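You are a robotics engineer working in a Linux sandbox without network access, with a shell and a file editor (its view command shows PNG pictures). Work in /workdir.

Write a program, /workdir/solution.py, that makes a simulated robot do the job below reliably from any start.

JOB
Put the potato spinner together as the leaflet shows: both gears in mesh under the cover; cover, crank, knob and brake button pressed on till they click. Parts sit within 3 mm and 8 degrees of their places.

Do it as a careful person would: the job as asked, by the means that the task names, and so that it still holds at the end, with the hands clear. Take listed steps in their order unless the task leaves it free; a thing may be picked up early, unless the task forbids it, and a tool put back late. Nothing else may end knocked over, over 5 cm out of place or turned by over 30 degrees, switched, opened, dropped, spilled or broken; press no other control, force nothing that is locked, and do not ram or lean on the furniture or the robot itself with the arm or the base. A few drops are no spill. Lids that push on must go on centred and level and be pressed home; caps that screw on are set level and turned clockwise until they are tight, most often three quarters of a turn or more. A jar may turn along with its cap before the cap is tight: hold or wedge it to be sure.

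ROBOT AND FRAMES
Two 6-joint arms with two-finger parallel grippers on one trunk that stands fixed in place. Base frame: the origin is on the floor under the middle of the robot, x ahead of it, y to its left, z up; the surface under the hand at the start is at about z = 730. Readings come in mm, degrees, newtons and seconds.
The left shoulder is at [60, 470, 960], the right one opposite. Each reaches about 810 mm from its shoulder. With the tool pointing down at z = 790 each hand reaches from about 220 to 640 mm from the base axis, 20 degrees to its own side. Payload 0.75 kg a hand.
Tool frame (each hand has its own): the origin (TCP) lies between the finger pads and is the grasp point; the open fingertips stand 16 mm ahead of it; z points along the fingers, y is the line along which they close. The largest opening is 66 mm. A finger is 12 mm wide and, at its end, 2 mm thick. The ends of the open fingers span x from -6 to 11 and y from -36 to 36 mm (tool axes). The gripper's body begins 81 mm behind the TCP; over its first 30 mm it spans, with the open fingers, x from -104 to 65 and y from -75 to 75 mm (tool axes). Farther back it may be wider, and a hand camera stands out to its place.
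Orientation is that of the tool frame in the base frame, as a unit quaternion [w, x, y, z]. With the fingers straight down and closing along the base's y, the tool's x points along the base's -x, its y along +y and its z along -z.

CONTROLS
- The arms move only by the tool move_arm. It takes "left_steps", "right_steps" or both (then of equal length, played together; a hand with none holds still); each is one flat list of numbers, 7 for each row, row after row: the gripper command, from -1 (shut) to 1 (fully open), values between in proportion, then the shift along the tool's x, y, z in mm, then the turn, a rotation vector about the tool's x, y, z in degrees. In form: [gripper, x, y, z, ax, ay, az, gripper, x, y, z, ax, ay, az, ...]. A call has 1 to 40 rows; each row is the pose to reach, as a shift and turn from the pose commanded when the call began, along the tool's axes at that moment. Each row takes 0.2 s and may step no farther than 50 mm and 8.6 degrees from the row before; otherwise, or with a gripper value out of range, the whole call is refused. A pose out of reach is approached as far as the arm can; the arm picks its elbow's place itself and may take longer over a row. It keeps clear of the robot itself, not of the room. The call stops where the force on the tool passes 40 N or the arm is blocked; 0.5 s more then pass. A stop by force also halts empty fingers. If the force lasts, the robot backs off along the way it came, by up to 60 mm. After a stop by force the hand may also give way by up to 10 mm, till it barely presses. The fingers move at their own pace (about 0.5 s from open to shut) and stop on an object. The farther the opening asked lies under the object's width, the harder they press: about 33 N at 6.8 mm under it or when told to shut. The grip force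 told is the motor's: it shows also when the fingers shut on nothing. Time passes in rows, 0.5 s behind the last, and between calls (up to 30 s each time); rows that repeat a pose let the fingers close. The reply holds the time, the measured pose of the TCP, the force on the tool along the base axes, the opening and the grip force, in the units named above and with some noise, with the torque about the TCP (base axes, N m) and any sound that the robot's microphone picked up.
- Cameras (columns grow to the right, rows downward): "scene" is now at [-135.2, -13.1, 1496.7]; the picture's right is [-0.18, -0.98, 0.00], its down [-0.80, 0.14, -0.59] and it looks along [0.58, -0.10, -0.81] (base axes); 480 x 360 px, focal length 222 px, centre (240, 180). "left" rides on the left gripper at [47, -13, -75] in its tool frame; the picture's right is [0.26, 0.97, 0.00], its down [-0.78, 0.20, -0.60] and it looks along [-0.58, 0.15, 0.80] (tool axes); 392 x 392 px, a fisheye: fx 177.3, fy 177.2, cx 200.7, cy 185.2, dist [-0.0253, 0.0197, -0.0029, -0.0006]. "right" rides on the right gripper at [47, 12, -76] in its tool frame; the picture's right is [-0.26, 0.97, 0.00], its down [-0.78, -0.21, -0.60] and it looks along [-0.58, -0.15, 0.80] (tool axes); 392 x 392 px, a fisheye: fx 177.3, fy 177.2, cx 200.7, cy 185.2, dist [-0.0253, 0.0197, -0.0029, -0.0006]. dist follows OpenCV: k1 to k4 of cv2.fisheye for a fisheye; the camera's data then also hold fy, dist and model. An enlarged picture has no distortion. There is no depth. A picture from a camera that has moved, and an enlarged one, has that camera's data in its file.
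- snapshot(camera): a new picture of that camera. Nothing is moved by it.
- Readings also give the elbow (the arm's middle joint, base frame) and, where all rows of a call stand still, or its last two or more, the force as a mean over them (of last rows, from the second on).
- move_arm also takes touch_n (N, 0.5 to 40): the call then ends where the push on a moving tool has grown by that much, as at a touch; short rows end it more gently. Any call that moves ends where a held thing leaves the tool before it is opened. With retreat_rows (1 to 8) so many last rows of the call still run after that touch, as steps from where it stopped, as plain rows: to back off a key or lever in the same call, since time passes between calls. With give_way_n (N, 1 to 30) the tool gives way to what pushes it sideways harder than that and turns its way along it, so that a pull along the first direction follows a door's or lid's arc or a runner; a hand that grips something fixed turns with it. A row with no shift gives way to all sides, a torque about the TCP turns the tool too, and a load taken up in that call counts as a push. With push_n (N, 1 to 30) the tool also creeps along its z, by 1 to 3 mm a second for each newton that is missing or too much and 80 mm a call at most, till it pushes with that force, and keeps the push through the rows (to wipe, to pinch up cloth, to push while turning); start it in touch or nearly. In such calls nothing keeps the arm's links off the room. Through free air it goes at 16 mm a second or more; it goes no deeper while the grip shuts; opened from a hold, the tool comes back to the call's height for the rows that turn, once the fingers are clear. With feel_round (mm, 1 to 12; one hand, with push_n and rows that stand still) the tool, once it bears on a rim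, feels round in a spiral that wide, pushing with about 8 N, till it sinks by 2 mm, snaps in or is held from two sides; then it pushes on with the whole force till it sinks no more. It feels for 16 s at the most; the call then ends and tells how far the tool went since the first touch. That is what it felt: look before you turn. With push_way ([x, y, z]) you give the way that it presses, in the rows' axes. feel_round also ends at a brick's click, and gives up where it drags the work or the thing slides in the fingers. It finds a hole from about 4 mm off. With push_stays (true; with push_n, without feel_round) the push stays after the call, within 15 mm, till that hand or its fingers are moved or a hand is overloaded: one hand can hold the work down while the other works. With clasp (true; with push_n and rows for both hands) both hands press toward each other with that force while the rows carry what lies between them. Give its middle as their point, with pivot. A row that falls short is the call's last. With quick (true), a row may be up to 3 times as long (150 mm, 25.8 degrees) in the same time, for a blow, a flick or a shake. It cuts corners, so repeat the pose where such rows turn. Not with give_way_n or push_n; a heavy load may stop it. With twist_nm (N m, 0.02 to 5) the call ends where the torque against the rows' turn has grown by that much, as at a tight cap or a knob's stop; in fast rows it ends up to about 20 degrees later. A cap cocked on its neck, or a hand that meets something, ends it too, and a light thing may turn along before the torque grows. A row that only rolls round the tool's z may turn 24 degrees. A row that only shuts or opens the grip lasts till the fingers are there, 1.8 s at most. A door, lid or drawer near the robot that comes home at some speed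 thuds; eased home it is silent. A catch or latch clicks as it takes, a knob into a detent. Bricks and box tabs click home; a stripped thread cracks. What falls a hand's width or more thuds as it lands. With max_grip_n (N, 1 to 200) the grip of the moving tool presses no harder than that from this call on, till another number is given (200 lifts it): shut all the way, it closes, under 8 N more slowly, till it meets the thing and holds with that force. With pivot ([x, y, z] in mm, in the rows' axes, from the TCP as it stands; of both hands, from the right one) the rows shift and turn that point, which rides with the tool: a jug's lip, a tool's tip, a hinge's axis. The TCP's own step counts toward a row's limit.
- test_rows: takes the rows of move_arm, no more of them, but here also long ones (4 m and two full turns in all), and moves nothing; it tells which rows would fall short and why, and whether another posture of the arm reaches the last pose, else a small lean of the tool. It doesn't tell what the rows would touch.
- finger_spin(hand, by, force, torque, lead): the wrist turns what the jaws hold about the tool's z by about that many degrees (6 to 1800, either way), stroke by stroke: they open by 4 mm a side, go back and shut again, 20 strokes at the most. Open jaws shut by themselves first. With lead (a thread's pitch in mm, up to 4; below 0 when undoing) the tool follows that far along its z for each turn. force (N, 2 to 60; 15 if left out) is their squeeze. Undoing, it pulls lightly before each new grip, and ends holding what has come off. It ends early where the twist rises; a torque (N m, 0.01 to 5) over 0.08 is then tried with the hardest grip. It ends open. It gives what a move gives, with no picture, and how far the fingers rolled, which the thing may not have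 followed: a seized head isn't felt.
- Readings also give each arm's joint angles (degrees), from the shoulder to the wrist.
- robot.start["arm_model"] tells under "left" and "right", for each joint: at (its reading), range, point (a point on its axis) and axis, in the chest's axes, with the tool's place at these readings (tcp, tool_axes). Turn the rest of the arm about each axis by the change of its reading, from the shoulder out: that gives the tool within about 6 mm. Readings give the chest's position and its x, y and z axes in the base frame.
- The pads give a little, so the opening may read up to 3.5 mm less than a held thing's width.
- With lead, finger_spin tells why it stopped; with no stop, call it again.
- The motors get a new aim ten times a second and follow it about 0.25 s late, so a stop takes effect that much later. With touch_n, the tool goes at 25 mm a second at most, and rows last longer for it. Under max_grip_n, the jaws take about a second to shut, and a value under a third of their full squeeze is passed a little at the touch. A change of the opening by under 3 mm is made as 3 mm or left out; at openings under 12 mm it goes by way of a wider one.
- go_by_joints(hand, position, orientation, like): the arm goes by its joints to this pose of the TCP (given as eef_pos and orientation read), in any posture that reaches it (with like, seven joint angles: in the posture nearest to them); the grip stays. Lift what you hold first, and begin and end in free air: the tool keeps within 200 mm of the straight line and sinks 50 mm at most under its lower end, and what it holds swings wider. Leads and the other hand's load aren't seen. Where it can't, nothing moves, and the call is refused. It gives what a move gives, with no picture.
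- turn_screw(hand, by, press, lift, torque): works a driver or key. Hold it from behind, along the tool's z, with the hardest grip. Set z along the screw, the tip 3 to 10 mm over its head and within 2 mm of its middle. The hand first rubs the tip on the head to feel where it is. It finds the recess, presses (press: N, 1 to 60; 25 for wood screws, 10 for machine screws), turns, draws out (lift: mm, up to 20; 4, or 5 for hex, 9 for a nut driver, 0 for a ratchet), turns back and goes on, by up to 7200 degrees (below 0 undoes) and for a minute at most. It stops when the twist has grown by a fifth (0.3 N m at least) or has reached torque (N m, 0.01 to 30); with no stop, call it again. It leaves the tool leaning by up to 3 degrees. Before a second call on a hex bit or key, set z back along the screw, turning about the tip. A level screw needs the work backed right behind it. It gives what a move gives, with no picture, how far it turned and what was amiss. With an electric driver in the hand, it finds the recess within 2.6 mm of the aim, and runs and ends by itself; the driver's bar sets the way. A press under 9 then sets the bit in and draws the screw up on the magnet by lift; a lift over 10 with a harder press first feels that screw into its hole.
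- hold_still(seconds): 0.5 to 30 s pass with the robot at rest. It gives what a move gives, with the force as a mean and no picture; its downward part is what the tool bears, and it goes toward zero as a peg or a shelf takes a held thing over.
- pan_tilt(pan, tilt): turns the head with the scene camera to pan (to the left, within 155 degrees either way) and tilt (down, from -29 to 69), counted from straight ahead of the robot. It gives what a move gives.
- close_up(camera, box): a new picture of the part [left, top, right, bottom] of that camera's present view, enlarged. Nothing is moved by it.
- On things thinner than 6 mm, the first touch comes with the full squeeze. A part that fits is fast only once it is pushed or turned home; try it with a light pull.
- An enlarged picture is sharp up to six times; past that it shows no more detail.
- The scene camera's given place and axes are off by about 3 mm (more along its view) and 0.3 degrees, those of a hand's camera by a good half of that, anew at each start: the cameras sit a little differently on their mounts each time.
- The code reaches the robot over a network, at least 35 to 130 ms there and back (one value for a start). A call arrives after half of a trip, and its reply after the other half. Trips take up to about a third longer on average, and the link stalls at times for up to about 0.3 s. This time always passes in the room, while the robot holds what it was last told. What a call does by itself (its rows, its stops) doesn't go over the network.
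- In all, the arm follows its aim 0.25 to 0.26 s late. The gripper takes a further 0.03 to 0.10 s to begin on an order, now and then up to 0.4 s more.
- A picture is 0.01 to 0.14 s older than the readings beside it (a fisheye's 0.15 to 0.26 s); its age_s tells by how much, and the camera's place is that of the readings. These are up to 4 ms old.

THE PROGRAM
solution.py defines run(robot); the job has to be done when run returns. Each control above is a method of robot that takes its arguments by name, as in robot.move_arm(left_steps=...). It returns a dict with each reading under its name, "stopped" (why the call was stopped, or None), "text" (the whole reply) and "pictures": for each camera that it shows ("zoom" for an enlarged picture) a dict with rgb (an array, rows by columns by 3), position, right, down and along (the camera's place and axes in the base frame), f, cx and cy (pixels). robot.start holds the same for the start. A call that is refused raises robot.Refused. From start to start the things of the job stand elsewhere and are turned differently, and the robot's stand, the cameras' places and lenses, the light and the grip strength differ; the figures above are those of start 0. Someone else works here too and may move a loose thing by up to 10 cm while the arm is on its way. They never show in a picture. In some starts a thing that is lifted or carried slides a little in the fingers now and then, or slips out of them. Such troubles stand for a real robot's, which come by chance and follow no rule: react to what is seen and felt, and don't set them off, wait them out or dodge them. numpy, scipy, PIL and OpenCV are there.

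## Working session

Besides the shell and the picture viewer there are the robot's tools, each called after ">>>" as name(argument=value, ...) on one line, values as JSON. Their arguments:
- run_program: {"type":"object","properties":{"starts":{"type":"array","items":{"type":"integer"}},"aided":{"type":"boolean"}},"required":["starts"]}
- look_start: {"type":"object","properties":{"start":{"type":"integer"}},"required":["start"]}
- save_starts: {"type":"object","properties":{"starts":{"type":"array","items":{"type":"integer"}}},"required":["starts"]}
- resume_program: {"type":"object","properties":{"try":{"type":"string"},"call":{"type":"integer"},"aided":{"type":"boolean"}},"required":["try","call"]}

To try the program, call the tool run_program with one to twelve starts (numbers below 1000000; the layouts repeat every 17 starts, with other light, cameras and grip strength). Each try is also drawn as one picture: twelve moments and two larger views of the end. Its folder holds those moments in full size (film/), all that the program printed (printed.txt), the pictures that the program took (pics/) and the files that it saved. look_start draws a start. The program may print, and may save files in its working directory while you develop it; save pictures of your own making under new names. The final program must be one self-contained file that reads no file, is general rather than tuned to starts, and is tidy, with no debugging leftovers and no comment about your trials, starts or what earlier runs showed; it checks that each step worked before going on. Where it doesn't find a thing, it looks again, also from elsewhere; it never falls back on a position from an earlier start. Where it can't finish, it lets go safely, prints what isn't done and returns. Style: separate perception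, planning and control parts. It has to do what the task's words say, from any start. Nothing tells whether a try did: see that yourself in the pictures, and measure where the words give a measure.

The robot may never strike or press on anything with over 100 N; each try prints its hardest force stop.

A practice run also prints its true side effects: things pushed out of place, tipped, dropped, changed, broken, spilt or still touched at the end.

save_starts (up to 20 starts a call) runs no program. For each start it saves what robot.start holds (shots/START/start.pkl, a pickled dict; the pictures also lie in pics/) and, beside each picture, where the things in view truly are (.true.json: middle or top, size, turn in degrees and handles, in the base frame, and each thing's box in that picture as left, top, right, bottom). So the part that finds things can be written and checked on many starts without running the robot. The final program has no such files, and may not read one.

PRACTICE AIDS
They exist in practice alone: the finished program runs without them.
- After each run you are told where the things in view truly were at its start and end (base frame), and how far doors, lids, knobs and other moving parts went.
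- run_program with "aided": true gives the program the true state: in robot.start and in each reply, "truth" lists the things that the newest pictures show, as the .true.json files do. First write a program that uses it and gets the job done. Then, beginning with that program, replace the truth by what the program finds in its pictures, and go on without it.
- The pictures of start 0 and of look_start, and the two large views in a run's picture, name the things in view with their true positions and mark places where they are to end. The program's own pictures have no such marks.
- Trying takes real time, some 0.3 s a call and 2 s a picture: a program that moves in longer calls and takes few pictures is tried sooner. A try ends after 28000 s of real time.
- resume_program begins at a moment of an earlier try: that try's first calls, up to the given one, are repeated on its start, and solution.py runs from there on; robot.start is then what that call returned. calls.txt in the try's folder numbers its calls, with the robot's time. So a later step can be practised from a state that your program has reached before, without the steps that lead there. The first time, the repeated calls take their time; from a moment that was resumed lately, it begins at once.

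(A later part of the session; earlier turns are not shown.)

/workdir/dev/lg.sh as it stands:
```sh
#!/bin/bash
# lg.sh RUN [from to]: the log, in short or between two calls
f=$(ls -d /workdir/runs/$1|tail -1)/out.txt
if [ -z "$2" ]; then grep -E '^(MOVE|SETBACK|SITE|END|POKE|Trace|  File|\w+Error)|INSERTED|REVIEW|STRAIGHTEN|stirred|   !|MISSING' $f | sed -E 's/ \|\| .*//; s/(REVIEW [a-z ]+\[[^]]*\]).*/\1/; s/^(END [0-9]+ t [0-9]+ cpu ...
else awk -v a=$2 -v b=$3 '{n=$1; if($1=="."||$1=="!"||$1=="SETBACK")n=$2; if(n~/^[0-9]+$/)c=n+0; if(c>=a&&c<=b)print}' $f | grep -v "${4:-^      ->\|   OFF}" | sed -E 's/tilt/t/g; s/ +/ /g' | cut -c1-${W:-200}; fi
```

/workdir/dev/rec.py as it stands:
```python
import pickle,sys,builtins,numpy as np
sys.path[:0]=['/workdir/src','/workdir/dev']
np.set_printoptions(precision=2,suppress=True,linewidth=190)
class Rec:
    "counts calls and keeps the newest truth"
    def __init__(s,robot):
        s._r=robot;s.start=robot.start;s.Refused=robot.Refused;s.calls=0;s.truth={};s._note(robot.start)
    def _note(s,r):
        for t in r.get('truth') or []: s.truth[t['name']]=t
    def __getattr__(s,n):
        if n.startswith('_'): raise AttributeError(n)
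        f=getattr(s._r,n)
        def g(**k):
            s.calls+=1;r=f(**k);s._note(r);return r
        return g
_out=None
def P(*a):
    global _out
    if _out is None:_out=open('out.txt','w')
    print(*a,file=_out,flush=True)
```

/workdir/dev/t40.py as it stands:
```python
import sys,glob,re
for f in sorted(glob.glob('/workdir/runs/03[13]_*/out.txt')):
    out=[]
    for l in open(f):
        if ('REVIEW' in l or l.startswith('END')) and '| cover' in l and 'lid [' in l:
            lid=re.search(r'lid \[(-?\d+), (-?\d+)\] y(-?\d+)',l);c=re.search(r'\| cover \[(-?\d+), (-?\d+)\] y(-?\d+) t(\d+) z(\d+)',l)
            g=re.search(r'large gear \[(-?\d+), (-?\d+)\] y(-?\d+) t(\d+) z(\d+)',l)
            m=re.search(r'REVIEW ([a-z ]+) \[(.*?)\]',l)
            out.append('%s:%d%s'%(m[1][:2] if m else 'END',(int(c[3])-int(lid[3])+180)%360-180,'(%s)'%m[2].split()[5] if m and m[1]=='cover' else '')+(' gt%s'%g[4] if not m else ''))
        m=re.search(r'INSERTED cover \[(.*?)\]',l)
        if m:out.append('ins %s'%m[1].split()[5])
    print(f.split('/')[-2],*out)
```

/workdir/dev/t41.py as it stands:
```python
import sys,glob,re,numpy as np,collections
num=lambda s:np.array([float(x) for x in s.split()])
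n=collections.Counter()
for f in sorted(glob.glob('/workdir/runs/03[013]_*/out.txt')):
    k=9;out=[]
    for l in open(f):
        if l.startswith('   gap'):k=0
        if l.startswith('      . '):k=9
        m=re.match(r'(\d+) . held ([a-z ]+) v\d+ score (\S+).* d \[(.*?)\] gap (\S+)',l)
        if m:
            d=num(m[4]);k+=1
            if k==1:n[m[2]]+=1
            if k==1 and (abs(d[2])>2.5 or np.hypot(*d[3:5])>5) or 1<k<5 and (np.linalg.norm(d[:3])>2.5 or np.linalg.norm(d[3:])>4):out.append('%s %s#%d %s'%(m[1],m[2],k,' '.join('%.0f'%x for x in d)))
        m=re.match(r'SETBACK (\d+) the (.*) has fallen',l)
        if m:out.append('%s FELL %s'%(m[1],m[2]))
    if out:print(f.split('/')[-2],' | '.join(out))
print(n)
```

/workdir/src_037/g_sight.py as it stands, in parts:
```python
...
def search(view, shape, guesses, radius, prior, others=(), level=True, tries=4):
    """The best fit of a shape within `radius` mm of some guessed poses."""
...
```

```bash
cd /workdir; cat src/g_survey.py src/e_linkage.py src/f_space.py src/i_plan.py
```

```text
from g_sight import *
# ============================================================================
# Perception: finding parts whose places are not known
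# ============================================================================

CELL = 3.0
GROUND = np.dstack(np.mgrid[195:740:CELL, -540:540:CELL])
SEARCH_ORDER = [LID, BASKET, BOWL, COVER, LARGE_GEAR, SMALL_GEAR, KNOB, BUTTON, CRANK]
HUES = {"red": (0, 12, 0.25), "orange": (25, 11, 0.5), "yellow": (52, 18, 0.18), "teal": (170, 16, 0.38)}


def colour_masks(view, colour):
    """Which pixels have a part's colour, and which ones show bare table: it is light, and never warm in colour."""
    rgb = cv2.GaussianBlur(view.rgb, (0, 0), 0.7)
    hue, saturation, value = np.moveaxis(cv2.cvtColor(rgb.astype(np.float32) / 255, cv2.COLOR_RGB2HSV), -1, 0)
    span = 2 * int(0.05 * view.focal[0]) + 1
    light = cv2.GaussianBlur(cv2.morphologyEx(value, cv2.MORPH_CLOSE, np.ones((span, span))), (0, 0), 2)
    marked = dark = value < 0.75 * light
    if colour != "black":
        centre, spread, least = HUES[colour]
        marked = (np.abs(wrap(hue - centre)) < spread) & (saturation > least) & (value > 0.08)
    bare = (rgb[..., 1:].mean(axis=2) >= rgb[..., 0]) & (value > 0.5 * np.median(light)) & ~dark & ~marked
    return np.dstack([marked, bare]).astype(np.float32)


def disc_sum(image, radius):
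    size = 2 * int(round(radius / CELL)) + 1
    return cv2.filter2D(image, -1, cv2.getStructuringElement(cv2.MORPH_ELLIPSE, (size, size)).astype(np.float32))


def colour_merits(view, part, others, level):
    """For each cell of the ground, how much of the part's colour it has in it, less the clutter round it."""
    points = np.dstack([GROUND, np.full(GROUND.shape[:2], level + 12)])
    pixels = view.project(points)
    seen = view.shows(pixels) & ~view.hidden(points.reshape(-1, 3), others).reshape(GROUND.shape[:2])
    marked, bare = np.moveaxis(view.sample(colour_masks(view, part.colour), pixels), -1, 0)
    layers = np.dstack([marked * seen, (1 - bare) * seen, np.ones_like(marked)])
    inner = disc_sum(layers, 0.55 * part.radius)
    ring = disc_sum(layers, part.radius + 22) - disc_sum(layers, part.radius + 10)
    return inner[..., 0] / inner[..., 2] * (1 - 2 * ring[..., 1] / ring[..., 2])


def bare_table(view, kit):
    """The points of the ground that have the colour of the table among the points of the kit."""
    points = np.dstack([GROUND, np.full(GROUND.shape[:2], TABLE)])
    pixels = view.project(points)
    rgb = view.sample(cv2.GaussianBlur(view.rgb, (0, 0), 0.8), pixels).astype(float) + 1
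    tint, light = (rgb[..., 2] - rgb[..., 0]) / (rgb[..., 2] + rgb[..., 0]), rgb.mean(axis=2)
    among = np.all((GROUND > kit[:, :2].min(axis=0)) & (GROUND < kit[:, :2].max(axis=0)), axis=2)
    like = (np.abs(tint - np.median(tint[among])) < 0.045) & (light > 0.65 * np.median(light[among]))
    return GROUND[like & view.shows(pixels) & (GROUND[..., 0] < kit[:, 0].max())]


def outline_merits(view, part, level):
    """For each cell of the ground, how well the part's contour would lie on edges if it stood there."""
    merits = np.zeros(GROUND.shape[:2])
    for strip in np.array_split(np.arange(GROUND.shape[1]), 6):
        guesses = np.tile(shift(z=level) @ part.rests[0], (len(GROUND), len(strip), 1, 1))
        guesses[..., :2, 3] += GROUND[:, strip]
        typical = guesses[len(GROUND) // 2, len(strip) // 2]
        merits[:, strip] = 2 * rate(view, part.shape, typical, guesses.reshape(-1, 4, 4)).reshape(len(GROUND), -1)
    return merits


def prospects(view, part, others, level=TABLE):
    """The few points on a level at which the view is most likely to show the part."""
    merits = colour_merits(view, part, others, level) if part.colour else outline_merits(view, part, level)
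    for shape, frame in others:
        merits[np.linalg.norm(GROUND - apply(frame, shape.middle)[:2], axis=2) < shape.radius * (part.colour is None)] = 0
    points = []
    while len(points) < 4 and merits.max() > 0.15:
        point = GROUND[np.unravel_index(merits.argmax(), merits.shape)]
        merits[np.linalg.norm(GROUND - point, axis=2) < part.radius + 10] = 0
        points.append(np.r_[point, level])
    return points


def colour_share(fit, part, points, others, layer=0):
    """The share of the visible ones of these points that have the part's colour, or else that of bare table (`layer` 1)."""
    pixels = fit.view.project(points[~fit.view.hidden(points, others)])
    return fit.view.sample(colour_masks(fit.view, part.colour), pixels[None])[0, :, layer].mean() if len(pixels) else 0.0


def recognise(view, part, rest, point, others, doubt):
    """The best fit of the part when it rests like this near a point; it scores less where it is hidden or of the wrong colour.
    Off the table, the part may be perched on something and lean."""
    perched = point[2] > TABLE
    guesses = [shift(*point) @ turn(z=angle) @ stand for stand in part.stands(rest) for angle in (0, 7.5)]
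    if perched:
        leans = [np.r_[0, 0, height, lean, 0] for height in (2, 16) for lean in (np.zeros(2), *circle(14, 5))]
        guesses = [nudged(guess, lean) for guess in guesses[::1 if part.pitch else 2] for lean in leans]
        doubt += 6
    prior = leeway(8, 2 + doubt, doubt, 0.1 if part.looks_round(rest) else 8)
    fit = search(view, part.shape, guesses, 12 + part.radius / 4, prior, others, tries=12 if perched else 6)
    fit.frame = keyed(view, part, fit.frame, others)
    fit.score *= min(1.0, 0.4 + 0.75 * fit.share)
    if part.colour:
        fit.score *= min(1.0, 0.4 + colour_share(fit, part, apply(fit.frame, part.skin), others))
    if part.colour and not perched:
        ring = apply(fit.frame, part.shape.middle) + np.c_[circle(part.radius + 12), np.zeros(32)]
        fit.score *= min(1.0, 0.4 + colour_share(fit, part, ring, others, layer=1))
    return fit


def find(camera, part, points, others):
    """The pose of the part if close-ups show it at one of these points, or None.
    The clear bowl has fainter edges than the rest, and a part that seems to have toppled needs better proof."""
    frame, score = None, 0.5 if part.name == BOWL.name else 0.63
    for point in points:
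        view = camera.close_up(apply(shift(*point) @ part.stands(part.rests[0])[0], part.shape.points), 35)
        for index, rest in enumerate(part.rests):
            fit = recognise(view, part, rest, point, others, camera.doubt)
            dev.recognised(camera, part, view, fit, others)  # dev
            if fit.score - 0.03 * bool(index) > score:
                frame, score = fit.frame, fit.score - 0.03 * bool(index)
        if score > 0.72:
            break
    return frame
from a_geometry import *
# ============================================================================
# Planning: the arms' kinematics
# ============================================================================


def spun(axis, angles):
    """Rotation matrices about the x, y or z axis (0, 1, 2) for an array of angles."""
    angles = np.radians(angles)
    first, second = (axis + 1) % 3, (axis + 2) % 3
    matrices = np.zeros(np.shape(angles) + (3, 3))
    matrices[..., axis, axis] = 1
    matrices[..., first, first] = matrices[..., second, second] = np.cos(angles)
    matrices[..., second, first], matrices[..., first, second] = np.sin(angles), -np.sin(angles)
    return matrices


class Linkage:
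    """Waist, shoulder, elbow, forearm roll, wrist pitch and tool roll. All methods take arrays of poses too."""

    def __init__(self, start, side):
        model = start["arm_model"][side]
        shoulder, elbow, wrist = np.array(model["point"])[[1, 3, 5]]
        self.shoulder = shoulder + start["chest position"]
        self.upper, self.fore, self.hand = length(elbow - shoulder), length(wrist - elbow), length(model["tcp"] - wrist)
        self.crook = model["at"][3] - angle_between(elbow - shoulder, wrist - elbow)

    def bones(self, joints):
        """The elbow, the wrist and the tool's pose."""
        waist, shoulder, elbow, forearm, pitch, roll = np.moveaxis(np.asarray(joints, float), -1, 0)
        swung = spun(2, waist)
        fore = swung @ spun(1, shoulder + elbow)
        elbow = self.shoulder + self.upper * (swung @ spun(1, shoulder + self.crook))[..., 2]
        wrist = elbow + self.fore * fore[..., 2]
        tool = np.zeros(np.shape(waist) + (4, 4))
        tool[..., :3, :3] = fore @ spun(2, forearm) @ spun(1, pitch) @ spun(2, roll)
        tool[..., :3, 3], tool[..., 3, 3] = wrist + self.hand * tool[..., :3, 2], 1
        return elbow, wrist, tool

    def tool(self, joints):
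        return self.bones(joints)[2]

    def joints(self, tool):
        """The joint angles for a pose of the tool. Where it is out of reach, the elbow comes out straight."""
        x, y, z = np.moveaxis(tool[..., :3, 3] - self.hand * tool[..., :3, 2] - self.shoulder, -1, 0)
        cosine = (x * x + y * y + z * z - self.upper ** 2 - self.fore ** 2) / (2 * self.upper * self.fore)
        bend = np.arccos(np.clip(cosine, -1, 1))
        lean = np.arctan2(np.hypot(x, y), z) - np.arctan2(self.fore * np.sin(bend), self.upper + self.fore * np.cos(bend))
        waist, lean, bend = np.degrees([np.arctan2(y, x), lean, bend])
        rest = np.swapaxes(spun(2, waist) @ spun(1, lean + bend), -1, -2) @ tool[..., :3, :3]
        wrist = np.degrees([np.arctan2(rest[..., 1, 2], rest[..., 0, 2]), np.arccos(np.clip(rest[..., 2, 2], -1, 1)),
                            np.arctan2(rest[..., 2, 1], -rest[..., 2, 0])])
        return np.stack([waist, lean - self.crook, bend + self.crook, *wrist], axis=-1)
from d_parts import *
from e_linkage import *
# ============================================================================
# Planning: free space, postures and paths
# ============================================================================

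GRIPPER = Shape(prism(oblong(32, 75), -100, -72, at=(-3, 0)), prism(oblong(14, 30), -95, -70, at=(52, 0)),
                prism(oblong(38, 28), -140, -90, at=(-72, 0)), prism(oblong(36, 40), -215, -100)).skin(15.0)
MAP_CELL, MAP_CORNER, MAP_SIZE = 2.0, np.array([0.0, -760.0]), (460, 760)
CLUTTER = 70.0


def cells_of(points):
    cells = np.round((np.asarray(points)[..., :2] - MAP_CORNER) / MAP_CELL).astype(np.int32)
    return np.clip(cells, 0, np.array(MAP_SIZE, np.int32) - 1)


def disc(radius):
    return cv2.getStructuringElement(cv2.MORPH_ELLIPSE, (2 * int(radius / MAP_CELL) + 1,) * 2)


def depths(mask):
    return cv2.distanceTransform(np.uint8(mask), cv2.DIST_L2, 3) * MAP_CELL


class Table:
    """The area that is known to be table with nothing on it but the kit, and how high the unknown may stand round it.
    What hides the table from the `eye` may hang nearer to it. `snags` are poses in which the tool has met something."""

    def __init__(self, kit, bare, eye):
        hull = np.zeros(MAP_SIZE, np.uint8)
        cv2.fillConvexPoly(hull, cv2.convexHull(cells_of(kit))[:, 0, ::-1], 1)
        self.area, self.snags = hull.copy(), []
        self.area[tuple(cells_of(bare).T)] = 1
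        self.area = cv2.morphologyEx(cv2.morphologyEx(self.area, cv2.MORPH_CLOSE, np.ones((3, 3))), cv2.MORPH_OPEN, disc(36)) | hull
        nearer = 0.75 * CLUTTER / (eye[2] - TABLE)
        drawn_in = np.c_[(1 - nearer) * np.eye(2), nearer * (eye[:2] - MAP_CORNER)[::-1] / MAP_CELL]
        free = self.area & cv2.warpAffine(self.area, drawn_in, MAP_SIZE[::-1], flags=cv2.INTER_NEAREST) | hull
        behind = np.cumsum(hull, axis=0) >= np.maximum(hull.sum(axis=0), 1)
        self.unknown = TABLE + np.clip(depths(1 - free) * np.where(behind, 3, 2), 0, np.where(behind, 280, CLUTTER))


class Relief:
    """A map of how high some things, pairs of a part and its pose, stand on the table."""

    def __init__(self, things, table):
        heights = np.full(MAP_SIZE, TABLE, np.float32)
        triangles = np.concatenate([np.zeros((0, 3, 3)), *(apply(frame, part.hull.triangles) for part, frame in things)])
        tops, corners = triangles[:, :, 2].max(axis=1), np.ascontiguousarray(cells_of(triangles)[..., ::-1])
        for index in np.argsort(tops):
            cv2.fillConvexPoly(heights, corners[index], float(tops[index]))
        heights[:int(PLATFORM_EDGE / MAP_CELL)] = PLATFORM_TOP
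        self.table, self.bare, self.near, self.wide = table, heights, cv2.dilate(heights, disc(5)), cv2.dilate(heights, disc(14))
        self.doubtful = np.maximum(cv2.dilate(self.wide, disc(12)), table.unknown)

    def room(self, points):
        """How far points are from the nearest thing."""
        return depths(self.bare <= TABLE)[tuple(cells_of(points).T)]

    def inset(self, points):
        """How far points are inside the area that is known to be table."""
        return depths(self.table.area)[tuple(cells_of(points).T)]

    def clearance(self, heights, tools, points):
        """For each pose of the tool, how far the lowest of the points that ride with it is above a map."""
        lowest = []
        for some in np.array_split(tools, 1 + len(tools) // 100):
            moved = points @ np.swapaxes(some[:, :3, :3], 1, 2) + some[:, None, :3, 3]
            cells = cells_of(moved)
            lowest.append((moved[..., 2] - heights[cells[..., 0], cells[..., 1]]).min(axis=1))
        return np.concatenate(lowest)


def strain(linkage, tools):
    """How awkward poses are for an arm; infinite where it cannot take them."""
    waist, shoulder, elbow, forearm, pitch, roll = np.moveaxis(linkage.joints(tools), -1, 0)
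    cost = 0.0
    for angle, least, easy, high, most in ((shoulder, -70, -40, 55, 66), (elbow, 36, 60, 150, 170), (pitch, 20, 40, 105, 120),
                                           (forearm, -150, -80, 80, 150), (roll, -166, -140, 140, 166), (waist, -120, -100, 100, 120)):
        excess = np.maximum(0, np.maximum((easy - angle) / (easy - least), (angle - high) / (most - high)))
        cost = cost + np.where(excess > 1, np.inf, 2 * excess ** 2)
    return cost


def raised(tools, height):
    return shift(z=height) @ tools


def trouble(linkage, relief, tools, opening, lift):
    """How hard it is to come down by `lift` to each of these poses with the fingers so far open."""
    cost = np.maximum(strain(linkage, tools), strain(linkage, raised(tools, lift)))
    cost += (np.degrees(np.arccos(np.clip(-tools[..., 2, 2], -1, 1))) / 28) ** 2
    cost[np.abs(tools[..., 2, 1]) > 0.15] = np.inf
    open_to = cost < 12
    cost[~open_to] = np.inf
    if relief is None or not open_to.any():
        return cost
    tools, fingers = tools[open_to], finger_shape(opening).skin(7.0)
    upper = np.r_[GRIPPER, fingers[fingers[:, 2] < -25]]
    blocked = relief.clearance(relief.near, tools, np.r_[GRIPPER, fingers]) < -2
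    tight = np.clip(8 - relief.clearance(relief.wide, tools, GRIPPER), 0, 12) / 3
    doubt = np.clip(15 - relief.clearance(relief.doubtful, tools, upper), 0, 45) / 15
    doubt += np.clip(-relief.clearance(relief.table.unknown, tools, GRIPPER), 0, 30) / 8
    for snag in relief.table.snags:
        near = np.linalg.norm(tools[:, :3, 3] - snag[:3, 3], axis=1) < 35
        doubt += near * 4 * np.exp(16 * (tools[:, :3, 2] @ snag[:3, 2] - 1))
    cost[open_to] += np.where(blocked, np.inf, tight + doubt)
    return cost


def within_reach(linkage, tool):
    """The pose, drawn in toward the shoulder as far as is needed to keep the elbow bent."""
    x, y, z = tool[:3, 3] - linkage.hand * tool[:3, 2] - linkage.shoulder
    share = min(1.0, np.sqrt(max(0.0, (0.97 * (linkage.upper + linkage.fore)) ** 2 - z * z)) / np.hypot(x, y))
    return shift(x * (share - 1), y * (share - 1)) @ tool


def route(linkage, relief, start, goal, riders):
    """Joint angles that lead from one pose up, over the things and down to another."""
    def climb(tool, height):
        steps = np.linspace(0, max(0.0, height - tool[2, 3]), 5)[1:]
        return [linkage.joints(tool)] + [linkage.joints(within_reach(linkage, raised(tool, step))) for step in steps if step > 0]

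    for height in min(start[2, 3], goal[2, 3]) + np.arange(0, 330, 20):
        up, down = climb(start, height), climb(goal, height)[::-1]
        tools = linkage.tool(np.linspace(up[-1], down[0], 24))
        if relief.clearance(relief.doubtful, tools, riders).min() > 22 or height > 1030:
            break
    return up[1:] + down
from f_space import *
# ============================================================================
# Planning: which hand takes which part, how, and where it goes
# ============================================================================

HOVER = 60.0
REGRIP = 2.5


class Move:
    """An arm takes a part at `source` by `hold` and sets it down at `goal`, which is a stop on the way unless `final`."""

    def __init__(self, side, source, grip, hold, goal, final, cost):
        self.side, self.source, self.grip, self.hold, self.goal, self.final, self.cost = side, source, grip, hold, goal, final, cost


def hold_costs(linkages, relief, part, frames):
    """For each pose of the part, arm and way to hold it: the least trouble, and the twin pose that has it."""
    twins = np.asarray(frames)[:, None, None] @ part.twins[:, None]
    costs = np.stack([np.concatenate([trouble(linkage, relief, twins @ grip.holds, grip.opening, HOVER) + grip.cost
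                                      for grip in part.grips], axis=-1) for linkage in linkages.values()], axis=1)
    return costs.min(axis=2), costs.argmin(axis=2)


def next_move(linkages, part, frame, goal, relief, whim=0.0, later=None):
    """The first move on the easiest way to a goal, with up to two regrips. `whim` adds chance to the choice.
    With `later`, the relief that is to come, the part is only set aside for now, where it will be easy to take."""
    taking, twins = hold_costs(linkages, relief, part, [frame])
    taking += whim * np.random.default_rng().random(taking.shape)
    ending, end_twins = hold_costs(linkages, later or relief, part, [goal])
    ending[..., [grip.makeshift for grip, _ in part.ways]] = np.inf
    ahead = np.minimum(ending[0], 30) if later else ending[0]
    if later:
        ending[:] = np.inf
    stops = free_stops(linkages, later or relief, part, frame) if np.min(taking + ending) > REGRIP + whim else []
    if stops:
        stopping, stop_twins = hold_costs(linkages, later or relief, part, stops)
        for _ in range(2):
            by_stop = stopping + REGRIP + np.min(stopping + ahead, axis=(1, 2), keepdims=True)
            ahead = np.minimum(ahead, by_stop.min(axis=0))
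        ending, end_twins = np.r_[ending, by_stop], np.r_[end_twins, stop_twins]
    total = taking + ending
    end, arm, way = np.unravel_index(total.argmin(), total.shape)
    if np.isinf(total.min()):
        return None
    return Move(list(linkages)[arm], frame @ part.twins[twins[0, arm, way]], *part.ways[way],
                [goal, *stops][end] @ part.twins[end_twins[end, arm, way]], bool(later) or end == 0, total.min())


def poke(linkage, relief, point):
    """The easiest pose in which the shut fingers press on a point, the corner that touches it, and the trouble."""
    turns = [(azimuth, tilt) for azimuth in range(0, 360, 15) for tilt in TILTS]
    corners = [shift(*FINGERTIP) @ shift(5 * np.sign(tilt)) for _, tilt in turns]
    tools = np.array([shift(*point) @ turn(z=azimuth) @ turn(y=-tilt) @ DOWN @ inverse(corner)
                      for (azimuth, tilt), corner in zip(turns, corners)])
    cost = trouble(linkage, relief, raised(tools, 2), 0, HOVER) + (linkage.joints(tools)[:, 5] / 120) ** 2
    return tools[cost.argmin()], corners[cost.argmin()], cost.min()


def free_stops(linkages, relief, part, frame, count=9):
    """Poses, no less upright than `frame`, in which the part can be set down on free table, spread over the arms' reach."""
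    points = np.mgrid[250:640:15, -450:450:15].reshape(2, -1).T.astype(float)
    room, inset = relief.room(points), relief.inset(points)
    reach = np.array([np.linalg.norm(points - linkage.shoulder[:2], axis=1) for linkage in linkages.values()])
    merit = np.minimum(np.minimum(room, inset - 15) - part.radius, 50) - np.maximum(reach.max(axis=0) - 600, 0) / 8
    merit[(room < part.radius + 12) | (inset < min(part.radius + 25, 80))] = -np.inf
    stops = []
    while count and np.isfinite(merit.max()):
        point, count = points[merit.argmax()], count - 1
        merit[np.linalg.norm(points - point, axis=1) < 70] = -np.inf
        stops += [shift(*point, TABLE) @ stand for rest in part.rests if rest[2, 2] > frame[2, 2] - 0.5 for stand in part.stands(rest)]
    return stops


def vantage(linkage, relief, point, distance, roll=0.0, tilt=0.0):
    """A pose from which the hand's camera sees a point, as near to that roll and tilt as is easy."""
    turns = [(azimuth, lean) for azimuth in range(0, 360, 15) for lean in range(0, 51, 10)]
    tools = np.array([shift(*point) @ turn(z=azimuth) @ turn(y=-lean) @ DOWN @ shift(-10, 0, -distance) for azimuth, lean in turns])
    cost = trouble(linkage, relief, tools, WIDEST, 0)
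    cost += ((linkage.joints(tools)[:, 5] - roll) / 30) ** 2 + ((np.array(turns)[:, 1] - tilt) / 15) ** 2
    cost[relief.clearance(relief.doubtful, tools, FINGERTIP[None]) < 15] = np.inf
    return tools[cost.argmin()] if np.isfinite(cost.min()) else None


def seats(bowl):
    """Where every part belongs when the bowl is at this pose."""
    frames = {BOWL: bowl}
    for step in LEAFLET:
        frames[step.part] = frames[step.base] @ step.seat
    return frames


def easiest_heading(linkages, places, site):
    """The direction in which the finished spinner should point, for all steps to be easy."""
    headings = np.arange(0, 360, 10.0)
    layouts = [seats(shift(*site) @ turn(z=angle)) for angle in headings]
    total = np.zeros(len(headings))
    for part in PARTS[1:]:
        if part in places:
            taking = hold_costs(linkages, None, part, [places[part]])[0]
            ending = hold_costs(linkages, None, part, [layout[part] for layout in layouts])[0]
            regrip = taking.min() + REGRIP * (5 if part is LID else 1.4)
            total += np.minimum(np.min(np.minimum(taking, regrip) + ending, axis=(1, 2)), 50)
    return headings[np.argmin(total + 0.5 * (np.roll(total, 1) + np.roll(total, -1)))]


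def gap_to(part, frame, points):
    """The free width between a part and a spinner that stands at these points."""
    skin = apply(frame, part.skin[::3])[:, :2]
    return np.linalg.norm(np.asarray(points)[..., None, :2] - skin, axis=-1).min(axis=-1) - LID.radius


def best_site(linkages, relief, places, fixed):
    """Where to build: within easy reach of both arms, and with few parts to be moved and none of the fixed ones."""
    points = np.r_[places[BOWL][None, :2, 3], np.mgrid[320:600:10, -160:160:10].reshape(2, -1).T]
    inset = relief.inset(points)
    cost = np.where(inset > 75, 1 + np.maximum(110 - inset, 0) / 15, np.inf)
    cost[0] = 0
    for linkage in linkages.values():
        cost += (np.maximum(np.linalg.norm(points - linkage.shoulder[:2], axis=1) - 575, 0) / 42) ** 2
    for part in PARTS[1:]:
        if part in places:
            gap = gap_to(part, places[part], points)
            if part in fixed:
                cost[1:] += np.where(gap[1:] < 18, np.inf, np.clip((35 - gap[1:]) / 20, 0, 1))
            else:
                cost += 1.8 * np.clip((55 - gap) / 30, 0, 1)
    return np.r_[points[cost.argmin()], TABLE]


def in_the_way(linkages, table, part, frame, spinner):
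    """Whether a part must go before the spinner, a list of parts with their poses, is built."""
    gap = gap_to(part, frame, spinner[0][1][:3, 3])
    if not 22 < gap < 110:
        return gap <= 22
    free, beside = (hold_costs(linkages, Relief(things, table), part, [frame])[0].min() for things in ([], spinner))
    return beside > free + (0.9 if part in (CRANK, KNOB) else REGRIP)
```

```bash
cd /workdir; for s in 114 115 116 117 118 119 120 121 122 123 124 125; do echo "== $s"; dev/lg.sh 037_start$s | grep -E 'SETBACK|stirred|INSERTED small|STRAIGHTEN|heard|stopped' | grep -v 'heard: snap' | cut -c1-140; done; sed -i 's/03\[13\]/037/' dev/t40.py; python dev/t40.py; sed -i 's/03\[013\]/037/' dev/t41.py; python dev/t41.py
```

```text
== 114
SETBACK 333 the small gear is not where it was
 INSERTED small gear [ 0.4 -0.9 2.8 -0.5 -0.2 0.1]
STRAIGHTEN right 0.5 lid [375, -35] y160 t0 z816 | crank [311, -12] y161 t2 z852
== 115
 stirred [ -1.1 -1.7 -15.6 -0.4 0.2 0.3] [-2. -2. 7.]
 stirred [ -2.3 -2.5 -15.8 -0.6 0.8 0.3] [ 3. 6. 11.]
 stirred [ -3. -2. -15.7 -0.6 0.9 0.4] [ 4. 7. 10.]
 INSERTED small gear [ 3.2 1.7 15.5 0.6 -0.7 -0.3]
 INSERTED small gear [ 0.1 0.4 2.3 -0.4 0.3 -0. ]
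STRAIGHTEN left -1.4 lid [395, 66] y49 t0 z816 | crank [439, 117] y48 t2 z852
== 116
SETBACK 30 the bowl is not where it was
 INSERTED small gear [0.2 0.8 2.8 0. 0. 0.2]
 stirred [-0.7 -1. -7.2 -0.2 -0.7 0.1] [ 3. -4. -0.]
 stirred [-3.3 -0. -2.7 0.1 0. 0.2] [3. 8. 3.]
STRAIGHTEN left -2.1 lid [403, 72] y23 t0 z816 | crank [466, 97] y21 t2 z852
STRAIGHTEN left -2.2 lid [403, 72] y23 t0 z816 | crank [466, 97] y21 t2 z852
== 117
 INSERTED small gear [ 0.6 0.7 2.4 0. -0.2 -0.1]
STRAIGHTEN left -5.5 lid [477, -9] y106 t0 z816 | crank [461, 57] y101 t2 z852
STRAIGHTEN left -0.6 lid [478, -10] y106 t0 z816 | crank [459, 55] y106 t2 z852
== 118
SETBACK 33 the bowl is not where it was
 stirred [ -2.2 -3.4 -15.8 -0.5 0.3 0.4] [-4. -4. 10.]
 stirred [ -2.6 -3.7 -15.8 -0.6 0.3 0.2] [-2. -4. 7.]
 stirred [ -2.2 -2.4 -15.6 -1.1 0.6 0.3] [ 1. 2. 10.]
 INSERTED small gear [ 2.3 2.2 15.5 0.9 -0.5 -0.2]
 INSERTED small gear [ 0.8 1.5 2.7 0.8 -0.5 0.1]
STRAIGHTEN left 0.1 lid [388, 43] y50 t0 z816 | crank [431, 94] y49 t2 z852
== 119
 stirred [ -2.3 -1.5 -15.9 -0.7 0.6 0.4] [3. 6. 9.]
 stirred [ -2.6 -1.5 -15.8 -0.5 0.6 0.6] [ 6. 8. 10.]
 stirred [ -3.3 -1.6 -15.6 -0.7 0.9 0.8] [3. 4. 9.]
 INSERTED small gear [ 3.6 1.7 15.7 0.4 -0.5 -0.7]
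 INSERTED small gear [0.1 1.3 2.4 0. 0.3 0.5]
STRAIGHTEN left -2.8 lid [448, -24] y106 t0 z816 | crank [430, 41] y103 t2 z852
STRAIGHTEN left -1.8 lid [448, -25] y106 t0 z816 | crank [430, 40] y104 t2 z852
== 120
 INSERTED small gear [ 0.3 -0.3 2.8 -0.7 -0.3 -0.4]
 ! 584 l [424. 257. 837.] F [ 2. -1. 0.] stopped in row 4 (left hand): the held thing left the tool; the commanded pose is now the measured 
SETBACK 584 the cover has fallen out of the fingers
STRAIGHTEN left -0.3 lid [338, 65] y29 t0 z816 | crank [397, 98] y28 t2 z852
== 121
 INSERTED small gear [ 2.1 -1.4 2.7 -0.2 -0.4 -0.4]
STRAIGHTEN left -2.6 lid [456, 14] y77 t0 z816 | crank [472, 80] y74 t2 z852
STRAIGHTEN left -1.4 lid [455, 14] y77 t0 z816 | crank [471, 80] y75 t2 z852
== 122
 INSERTED small gear [ 0.5 0.8 2.6 0.1 -0. 0.2]
STRAIGHTEN left -0.1 lid [345, 40] y69 t0 z816 | crank [370, 103] y68 t2 z852
== 123
 INSERTED small gear [ 0.3 0. 2.7 0.4 -0.1 0.1]
STRAIGHTEN right 2.2 lid [436, -17] y-69 t0 z816 | crank [461, -80] y-67 t2 z852
STRAIGHTEN right 0.3 lid [436, -17] y-69 t0 z816 | crank [460, -80] y-70 t2 z852
== 124
 INSERTED small gear [ 1.8 1. 2.9 0.2 -0.2 -0.2]
STRAIGHTEN right 5.8 lid [445, 13] y-90 t0 z816 | crank [448, -55] y-84 t2 z852
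STRAIGHTEN right 1.0 lid [445, 13] y-90 t0 z816 | crank [445, -55] y-89 t2 z852
== 125
 INSERTED small gear [ 1. 0.2 2.8 0.3 -0.2 -0.3]
SETBACK 524 the cover is not where it was
STRAIGHTEN left -4.6 lid [354, -22] y77 t0 z816 | crank [372, 43] y72 t2 z852
STRAIGHTEN left -2.0 lid [354, -22] y77 t0 z816 | crank [372, 43] y73 t2 z852
STRAIGHTEN left -2.1 lid [354, -22] y77 t0 z816 | crank [371, 43] y73 t2 z852
037_start114 ins 0.1 co:0(0.6) cr:2 kn:3 br:3 END:3 gt2
037_start115 ins 0.6 co:2(1.3) cr:3 kn:3 br:3 END:3 gt2
037_start116 ins 0.6 co:1(0.6) cr:1 kn:0 br:1 END:1 gt2
037_start117 ins 1.2 co:0(0.2) cr:2 kn:1 br:1 END:1 gt2
037_start118 ins 0.5 co:1(0.3) cr:2 kn:2 br:2 END:2 gt2
037_start119 ins 0.1 co:1(0.5) cr:3 kn:2 br:3 END:3 gt2
037_start120 ins -0.2 co:0(-0.4) cr:0 kn:0 br:0 END:0 gt2
037_start121 ins 0.1 co:1(1.2) cr:2 kn:2 br:2 END:2 gt2
037_start122 ins 0.4 co:0(0.4) cr:1 kn:1 br:0 END:0 gt2
037_start123 ins 0.1 co:0(-0.) cr:-3 kn:-3 br:-3 END:-3 gt2
037_start124 ins -0.6 co:-2(-1.4) cr:-2 kn:-2 br:-2 END:-2 gt2
037_start125 ins -0. co:1(1.) cr:1 kn:1 br:1 END:1 gt2
037_start115 185 bowl#1 -4 -2 -4 0 2 -0 | 932 brake button#1 -2 -0 0 -1 6 0
037_start116 211 bowl#1 -5 -0 -3 -1 3 0 | 352 lid#2 -2 4 -6 1 1 -0
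037_start117 88 bowl#2 -1 2 1 1 0 0 | 143 basket#1 -1 -1 -5 -0 0 -3 | 295 small gear#2 -1 4 0 1 -1 7 | 795 brake button#2 -3 -2 1 -1 1 -0
037_start118 248 bowl#1 -6 -0 -3 1 2 0 | 809 knob#1 -2 1 3 -0 0 -0
037_start119 142 bowl#2 1 1 -2 1 0 0
037_start120 584 FELL cover
037_start121 275 lid#2 2 1 -2 -0 0 1 | 813 brake button#3 -0 -1 -2 -0 0 -0
037_start122 139 crank#2 2 -3 -0 -1 1 -0 | 314 lid#2 2 -2 -0 -0 -0 -0 | 677 crank#2 1 -2 0 -0 -0 -0
037_start123 285 lid#2 -1 -0 -4 -0 2 -1
037_start124 245 basket#2 -0 0 -6 -0 1 -4 | 417 small gear#2 1 1 -2 0 -3 0 | 578 cover#3 0 -3 0 -0 -0 0
037_start125 400 small gear#2 3 -0 -0 -0 -0 -0
Counter({'crank': 19, 'knob': 18, 'cover': 18, 'small gear': 17, 'large gear': 16, 'brake button': 13, 'bowl': 12, 'basket': 12, 'lid': 12})
```

```bash
cd /workdir; for s in 115 118 119; do n=$(grep -n 'INSERTED small' runs/037_start$s/out.txt | head -1 | cut -d: -f1); sed -n "$((n-24)),$((n))p" runs/037_start$s/out.txt | grep -v '^      ->\|   OFF' | sed -E 's/tilt/t/g; s/ +/ /g' | cut -c1-150; echo; done
```

```text
406 r held small gear v76 score 0.79 n 466 [396.3 65.2 854.2] t [0.3 0.6] yaw 51.0 d [-0.6 0.2 -0. -0. 0.1 0. ] gap 32.3
 . 406 [ -1.3 -2.3 -23.3 0.6 -0.3 0. ] F [ -8. -12. -0.] b -4
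 . 407 [ 0.7 -2.1 -15.6 0.4 -0.6 0.1] F [ 6. 11. 2.] b -1
 . 408 [ 0.5 -1.8 -15.6 0.1 -0.3 0.1] F [ 7. 12. 3.] b -1
 . 409 [ 0.6 -1.4 -15.6 0. -0.2 0.1] F [ 7. 12. 2.] b -2
 . 410 [ 0.7 -1.3 -15.6 -0.1 -0.1 0.1] F [ 6. 11. 2.] b -1
 . 411 [ 0.8 -1.1 -15.6 -0.2 -0. 0.1] F [ 7. 13. 3.] b -1
 . 412 [ 0.8 -1. -15.6 -0.2 -0. 0.1] F [ 6. 12. 2.] b -1
 . 413 [ 0.8 -0.9 -15.6 -0.1 0.1 -0. ] F [4. 8. 2.] b -1
 . 414 [ 0.6 -1. -15.6 -0.3 0.2 -0. ] F [ 6. 12. 3.] b -0
 . 415 [ 0.6 -0.9 -15.6 -0.3 0.2 -0.2] F [5. 8. 3.] b -0
 . 416 [ 0.6 -0.8 -15.6 -0.3 0.2 -0.2] F [3. 9. 2.] b -1
 . 417 [ 0.6 -0.8 -15.5 -0.5 0.2 -0.1] F [ 5. 11. 5.] b 2
 . 418 [ -0.2 -0. -15.5 -0.6 0.3 -0.3] F [4. 9. 5.] b 2
 . 419 [ -0.4 -0.2 -15.7 -0.8 0.3 -0.3] F [3. 5. 5.] b 2
 . 420 [ 0.1 0.4 -15.6 -0.7 0.4 -0.3] F [-4. -4. 5.] b 1
 . 421 [ 0.2 0.2 -15.5 -0.4 0.2 -0.4] F [-5. -6. 6.] b 2
 . 422 [ -0.4 -0.5 -15.6 -0.5 0.4 -0.3] F [-4. -5. 8.] b 4
 stirred [ -1.1 -1.7 -15.6 -0.4 0.2 0.3] [-2. -2. 7.]
 . 423 [ -1.1 -1.7 -15.6 -0.4 0.2 0.3] F [-2. -2. 7.] b 3
 . 424 [ -1.5 -2.4 -15.7 -0.9 0.6 0.4] F [ 4. 6. 12.] b 8
 stirred [ -2.3 -2.5 -15.8 -0.6 0.8 0.3] [ 3. 6. 11.]
 stirred [ -3. -2. -15.7 -0.6 0.9 0.4] [ 4. 7. 10.]
427 r held small gear v77 score 0.78 n 465 [398.3 64.6 846.5] t [-0.7 -0.5] yaw 50.8 d [ 0.2 -0.2 -0.1 -0.1 0.2 0.1] gap 32.3
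 INSERTED small gear [ 3.2 1.7 15.5 0.6 -0.7 -0.3]

434 r sight small gear v86 score 0.77 n 538 share 1.00 [ 430.2 -194.6 731.5] t [0. 0.3] yaw 0.1 d [-0.5 0.2 0.9 -0.1 0.2 0.3]
 down [ 0.2 0.4 -0.4 -0.2 -0.3 -0.3] [-6. -3. 3.]
 gap 32.2
450 r held small gear v87 score 0.75 n 470 [ 430. -193. 756.3] t [-0.1 -0.3] yaw 90.8 d [-2. 0.9 -0.2 0.4 0.3 0.6] gap 32.2
452 r held small gear v88 score 0.76 n 478 [387.9 40.9 897.2] t [-0.4 0.3] yaw 50.6 d [-0.5 -0.7 0.2 -0.4 0.2 -0. ] gap 32.2
460 r sight lid v89 score 0.71 n 398 share 0.76 [388. 45.8 827.8] t [ 0.2 -0.2] yaw 51.1 d [ 0.2 0.3 -0.1 -0.1 -0. 0.1]
461 r held small gear v90 score 0.76 n 470 [388. 45.7 854.5] t [-0.5 -0.1] yaw 51.2 d [ 0.1 0. -0. -0. 0. -0.1] gap 32.2
 . 461 [ 0. 0.2 -23.6 -0.1 0.5 -0. ] F [0. 2. 3.] b -1
 . 462 [ -0. -0. -21.3 -0.1 0.5 0.1] F [1. 1. 2.] b -2
 . 463 [ -0. -0.1 -19.1 -0.1 0.5 0.1] F [1. 2. 3.] b -0
 . 464 [ -0.4 -0.2 -16.3 -0.1 0.5 0. ] F [0. 0. 2.] b -1
 . 465 [ -0.4 -0.6 -15.6 -0.3 0.2 0.2] F [1. 2. 5.] b 1
 . 466 [ -0.5 -0.6 -15.6 -0.6 0.4 0.3] F [-1. -1. 6.] b 3
 . 467 [ -0.6 -1. -15.8 -0.7 0.6 0.2] F [-0. -1. 8.] b 4
 . 468 [ 0. -0.2 -15.9 -0.3 0.4 -0.1] F [-6. -8. 10.] b 6
 stirred [ -2.2 -3.4 -15.8 -0.5 0.3 0.4] [-4. -4. 10.]
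 stirred [ -2.6 -3.7 -15.8 -0.6 0.3 0.2] [-2. -4. 7.]
 . 470 [ -2.6 -3.7 -15.8 -0.6 0.3 0.2] F [-2. -4. 7.] b 3
 . 471 [ -2.7 -3.7 -15.7 -1.1 0.4 0. ] F [ 6. 8. 11.] b 7
 stirred [ -2.2 -2.4 -15.6 -1.1 0.6 0.3] [ 1. 2. 10.]
473 r held small gear v91 score 0.75 n 471 [390.3 48. 846.4] t [-0.5 -0.9] yaw 51.0 d [ 0. -0.2 -0.1 -0.3 0.1 0.1] gap 32.2
 INSERTED small gear [ 2.3 2.2 15.5 0.9 -0.5 -0.2]

 key [0.85 0.32 0.36]
361 r sight small gear v80 score 0.80 n 797 share 1.00 [ 384.9 -252.6 731.8] t [ 0.2 -0. ] yaw 14.5 d [-1.4 1.5 1.8 0. 0.2 -0.2]
369 r sight small gear v81 score 0.77 n 544 share 1.00 [ 385.6 -252.5 731.9] t [ 0. -0.1] yaw 14.5 d [ 0.5 0.1 0.4 0.1 -0.1 0. ]
 down [-0.6 -0.3 -0.4 0.4 -0.1 0. ] [-2. -3. 2.]
 gap 32.1
382 r held small gear v82 score 0.73 n 476 [ 384.6 -251.5 753.8] t [ 0.3 -0.5] yaw -75.7 d [-0.6 0.3 -0.3 0.1 0.3 -0.3] gap 32.1
385 r held small gear v83 score 0.76 n 475 [457.8 -34.5 892.9] t [-1.6 -0. ] yaw 18.8 d [-0.3 -1.7 -1.5 0.5 -1.4 -0.1] gap 32.4
393 r sight lid v84 score 0.73 n 319 share 0.64 [454.2 -25.1 827.2] t [0.2 0.1] yaw 109.6 d [-0.1 -0. -0. 0.3 0.2 -0. ]
394 r held small gear v85 score 0.75 n 477 [453.8 -24.7 855.2] t [-0.2 -0.1] yaw 19.9 d [-0.3 0.1 -0.3 -0. 0.1 0.1] gap 32.4
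 . 394 [ 0.4 -0.6 -24.7 -0.1 0.2 -0.3] F [-3. -4. 2.] b -1
 . 395 [ -0.8 -1.1 -23.9 -0.3 0.4 -0.1] F [1. 2. 2.] b -1
 . 396 [ -0.7 -0.4 -19.9 -0.2 0.3 -0.2] F [1. 4. 2.] b -1
 . 397 [ -0.5 -0.5 -18.5 -0.2 0.3 -0.2] F [-4. -4. 1.] b -3
 . 398 [ -0.2 -0. -15.8 -0.2 0.3 -0.2] F [2. 2. 4.] b -0
 . 399 [ -0.3 -0.1 -15.7 -0.4 0.4 -0.1] F [-2. -2. 5.] b 1
 . 400 [ -0.4 -0.5 -15.8 -0.5 0.5 -0.1] F [1. 1. 7.] b 3
 . 401 [ -0.6 -0.8 -16.1 -0.7 0.8 -0.1] F [-2. -2. 9.] b 5
 stirred [ -2.3 -1.5 -15.9 -0.7 0.6 0.4] [3. 6. 9.]
 stirred [ -2.6 -1.5 -15.8 -0.5 0.6 0.6] [ 6. 8. 10.]
 stirred [ -3.3 -1.6 -15.6 -0.7 0.9 0.8] [3. 4. 9.]
405 r held small gear v86 score 0.75 n 476 [457.8 -23.6 846.2] t [-0.5 -0.4] yaw 19.0 d [ 0.3 0.1 0. -0.3 0.4 0.1] gap 32.4
 INSERTED small gear [ 3.6 1.7 15.7 0.4 -0.5 -0.7]
```

```bash
cd /workdir; cat > dev/t44.py <<'E'
import sys,glob,re
w=lambda a:(a+45)%90-45
for f in sorted(glob.glob('/workdir/runs/03[137]_*/out.txt')):
    out=[];on=False;t=None
    for l in open(f):
        if 'REVIEW lid' in l:
            b=re.search(r'basket \[(-?\d+), (-?\d+)\] y(-?\d+) t(\d+)',l);d=re.search(r'\| lid \[(-?\d+), (-?\d+)\] y(-?\d+)',l)
            if b and d:t=int(b[3])-int(d[3]);out=['true %d tilt %s'%(w(t),b[4])]
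        m=re.search(r'sight lid .* yaw (\S+)',l)
        if m:ly=float(m[1]);on=True
        m=re.search(r'held small gear .* yaw (\S+)',l)
        if m and on and t is not None and abs(float(re.search(r'\[(.*?)\]',l)[1].split()[2])-855)<6:out.append('err %.1f'%w(float(m[1])-ly-t));on=False
        m=re.search(r'INSERTED small gear \[(.*?)\]',l)
        if m:out.append('OK' if float(m[1].split()[2])<6 else 'MISS')
    print(f.split('/')[-2],*out)
E
python dev/t44.py
```

```text
031_start15 true 0 tilt 0 err 0.1 OK
031_start16 true 1 tilt 0 err -0.5 OK
031_start19 true -1 tilt 0 err 1.1 OK
031_start23 true 0 tilt 0 err -0.4 OK
031_start24 true 0 tilt 0 err -0.3 OK
031_start25 true 0 tilt 0 err 0.1 OK
031_start26 true 0 tilt 0 err 0.0 OK
031_start27 true 1 tilt 0 err -1.2 OK
031_start29 true -1 tilt 0 err 1.3 OK
031_start3 true 0 tilt 0 err 0.8 OK
031_start38 true -1 tilt 1 err 0.7 OK
031_start39 true 0 tilt 0 err 0.3 OK
033_start102 true 0 tilt 0 err -0.6 OK
033_start103 true 1 tilt 0 err -1.1 OK
033_start104 true 0 tilt 1 err -0.3 OK
033_start105 true 0 tilt 0 err 0.7 OK
033_start106 true 0 tilt 0 err -0.1 OK
033_start107 true 0 tilt 0 err 0.0 OK
033_start108 true 0 tilt 0 err 0.0 OK
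033_start109 true -1 tilt 0 err 1.2 OK
033_start110 true 0 tilt 0 err -5.7 OK
033_start111 true 0 tilt 1 err -0.1 OK
033_start112 true 0 tilt 0 err 0.0 OK
033_start113 true 0 tilt 0 err 0.6 MISS err 0.9 OK
037_start114 true -1 tilt 0 err 1.3 OK
037_start115 true 0 tilt 0 err 0.0 MISS err 0.2 OK
037_start116 true -1 tilt 0 OK
037_start117 true -1 tilt 0 err 0.0 OK
037_start118 true 0 tilt 0 err 0.1 MISS err -0.1 OK
037_start119 true -1 tilt 0 err 1.3 MISS err 1.1 OK
037_start120 true 1 tilt 0 err -1.4 OK
037_start121 true 0 tilt 0 err 0.0 OK
037_start122 true 0 tilt 0 err 0.2 OK
037_start123 true 0 tilt 1 err 0.1 OK
037_start124 true 1 tilt 0 err -0.5 OK
037_start125 true 0 tilt 0 err -0.1 OK
```

```bash
cd /workdir; cat dev/s_a.py; cat dev/hooks.py; ls runs/037_start122/*.pkl runs/037_start117/*.pkl
```

```text
job=dev.restore('035_start38',1002)
def topple():
    stop=free_stops(job.linkages,job.bench.relief(BUTTON),BUTTON,np.eye(4))[0]
    goal=stop@BUTTON.stands(BUTTON.rests[2])[0]
    old=free_stops;globals()['free_stops']=lambda l,r,p,f:old(l,r,p,DOWN)
    BUTTON.grips[1].makeshift=False
    hand,g=job.fetch(BUTTON,lambda:goal);hand.set_down(g)
    globals()['free_stops']=old;BUTTON.grips[1].makeshift=True
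    job.bench.forget(BUTTON);dev.note('   ! toppled',dev.truths([BUTTON]))
job.persist(topple)
ins=Job.insert
def drop(self,hand,step,like):
    Job.insert=ins
    hand.travel(hand.goal(shift(*(self.bench.places[LID][:3,:3]@[-12,24,0]))@self.bench.seat(step,like)@shift(),40))
    hand.arm.grip(50);hand.arm.grip(0);dev.note('   ! dropped',dev.truths([BUTTON]));hand.check_load()
Job.insert=drop
job.persist(job.fit,LEAFLET[7]);job.persist(job.click);job.persist(job.straighten)
job.finish()
import sys,re,time,pickle,glob,numpy as np,cv2
from rec import P
verbose=False;count=0;base=0;pictures=True;R=None;trace=[]
def call(): return R.calls+base if R else 0
def moved(arm):
    r=arm.reply;extra=[l for l in r['text'].split('\n') if not re.match(r'(time_s|left[_ ]|right[_ ]|chest|head pan|truth)',l)]
    trace.append((call(),arm.side,r['time_s'],arm.tool[:3,3],arm.joints,arm.force,arm.gap,arm.lag.copy()))
    if verbose: P('   ',call(),arm.side[0],arm.tool[:3,3].round(1),'F',arm.force.round(0),'gap',arm.gap,'lag',arm.lag.round(1),*extra)
    elif extra: P('   !',call(),arm.side[0],arm.tool[:3,3].round(0),'F',arm.force.round(0),*extra)
def note(*a): P(*a)
def descending(arm,miss): P('      .',call(),miss.round(1),'F',arm.force.round(0),'b %.0f'%arm.bearing)
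def show(label,view,*items,hidden=()):
    global count
    if not pictures: return ''
    from dbg import draw,Image
    count+=1
    Image.fromarray(draw(view,list(items),1.3,label='%d %s'%(count,label),rot=view.eye[2]<1400,hidden=hidden)).save('v%03d.jpg'%count,quality=88)
    return 'v%d'%count
def located(hand,thing,frame,view,fit,others):
    from world import fmt,difference
    P(call(),hand.arm.side[0],'sight',thing.name,show(thing.name+' %.2f'%fit.score,view,(thing.shape,fit.frame),hidden=others),'score %.2f n %d share %.2f'%(fit.score,fit.count,fit.share),fmt(fit.frame),'d',difference(fit.frame,frame).round(1))
def learnt(hand,found):
    from world import fmt
    P('      ->',fmt(found),'err',hand.camera.errors.round(1))
def held(hand,view,fit):
    from world import fmt,difference
    P(call(),hand.arm.side[0],'held',hand.load.name,show('held %.2f'%fit.score,view,(hand.load.shape,fit.frame)),'score %.2f n %d'%(fit.score,fit.count),fmt(fit.frame),'d',difference(fit.frame,hand.carried).round(1),'gap',hand.arm.gap)
def recognised(camera,part,view,fit,others):
    from world import fmt
    P(call(),camera.name,'recognise',part.name,show(part.name+' %.2f'%fit.score,view,(part.shape,fit.frame),hidden=others),'score %.2f n %d share %.2f'%(fit.score,fit.count,fit.share),fmt(fit.frame))
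def overview(job,view): P(call(),'LOOK',show('overview',view),'t %.0f cpu %.0f'%(trace[-1][2] if trace else 0,time.process_time()))
def truths(parts):
    from world import NAMES
    return ' | '.join('%s %s y%d t%d z%d'%(p.name,[round(x) for x in t['centre'][:2]],t['yaw'],t['tilt'],t['foot_top_z'][0]) for n,p in NAMES.items() if p in parts for t in [R.truth.get(n)] if t)
_last={}
def surveyed(job):
    from world import NAMES,tpose,PARTS,length,fmt,wrap,twist
    b=job.bench
    for n,p in NAMES.items():
        t=R.truth.get(n)
        if p in b.built[1:]:continue
        if p not in b.places:P('   MISSING',p.name,truths([p]))
        elif t:
            T=tpose(t);d=(b.places[p]-T)[:2,3]
            if length(d)>14 or t['tilt']>5 and p.name!='knob':P('   OFF',p.name,fmt(b.places[p]),'truth',truths([p]))
def planned(part,m):
    from world import fmt
    P('MOVE',part.name,*([m.side,'final' if m.final else 'stop','w%d'%m.grip.width,'%.1f'%m.cost,fmt(m.source@m.hold),'>',fmt(m.goal@m.hold)] if m else ['NONE']))
def reviewed(job,step,miss): P('   REVIEW',step.part.name,miss.round(1),truths(job.bench.built))
def setback(job,s):
    from world import PARTS
    P('SETBACK',call(),s,'||',truths(PARTS))
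def checkpoint(job,step):
    import d_parts
    class K(pickle.Pickler):
        def persistent_id(s,o):
            if o is R: return 'robot'
            if isinstance(o,d_parts.Part): return o.name
    K(open('ck%d.pkl'%call(),'wb')).dump(job);P('== checkpoint',call(),step and step.part.name,[p.name for p in job.clicked])
def restore(folder,n):
    import d_parts
    global base
    base=n
    class U(pickle.Unpickler):
        def persistent_load(s,k): return R if k=='robot' else {p.name:p for p in d_parts.PARTS}[k]
    return U(open('/workdir/runs/%s/ck%d.pkl'%(folder,n),'rb')).load()
def close(): pickle.dump(trace,open('trace.pkl','wb'));P('END',call(),'t %.0f cpu %.0f'%(trace[-1][2],time.process_time()),'MB',__import__('resource').getrusage(0).ru_maxrss//1024,truths(list(__import__('world').PARTS)))
runs/037_start117/ck180.pkl
runs/037_start117/ck258.pkl
runs/037_start117/ck334.pkl
runs/037_start117/ck406.pkl
runs/037_start117/ck555.pkl
runs/037_start117/ck654.pkl
runs/037_start117/ck764.pkl
runs/037_start117/ck835.pkl
runs/037_start117/trace.pkl
runs/037_start122/ck274.pkl
runs/037_start122/ck351.pkl
runs/037_start122/ck417.pkl
runs/037_start122/ck491.pkl
runs/037_start122/ck636.pkl
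runs/037_start122/ck741.pkl
runs/037_start122/ck856.pkl
runs/037_start122/ck946.pkl
runs/037_start122/trace.pkl
```

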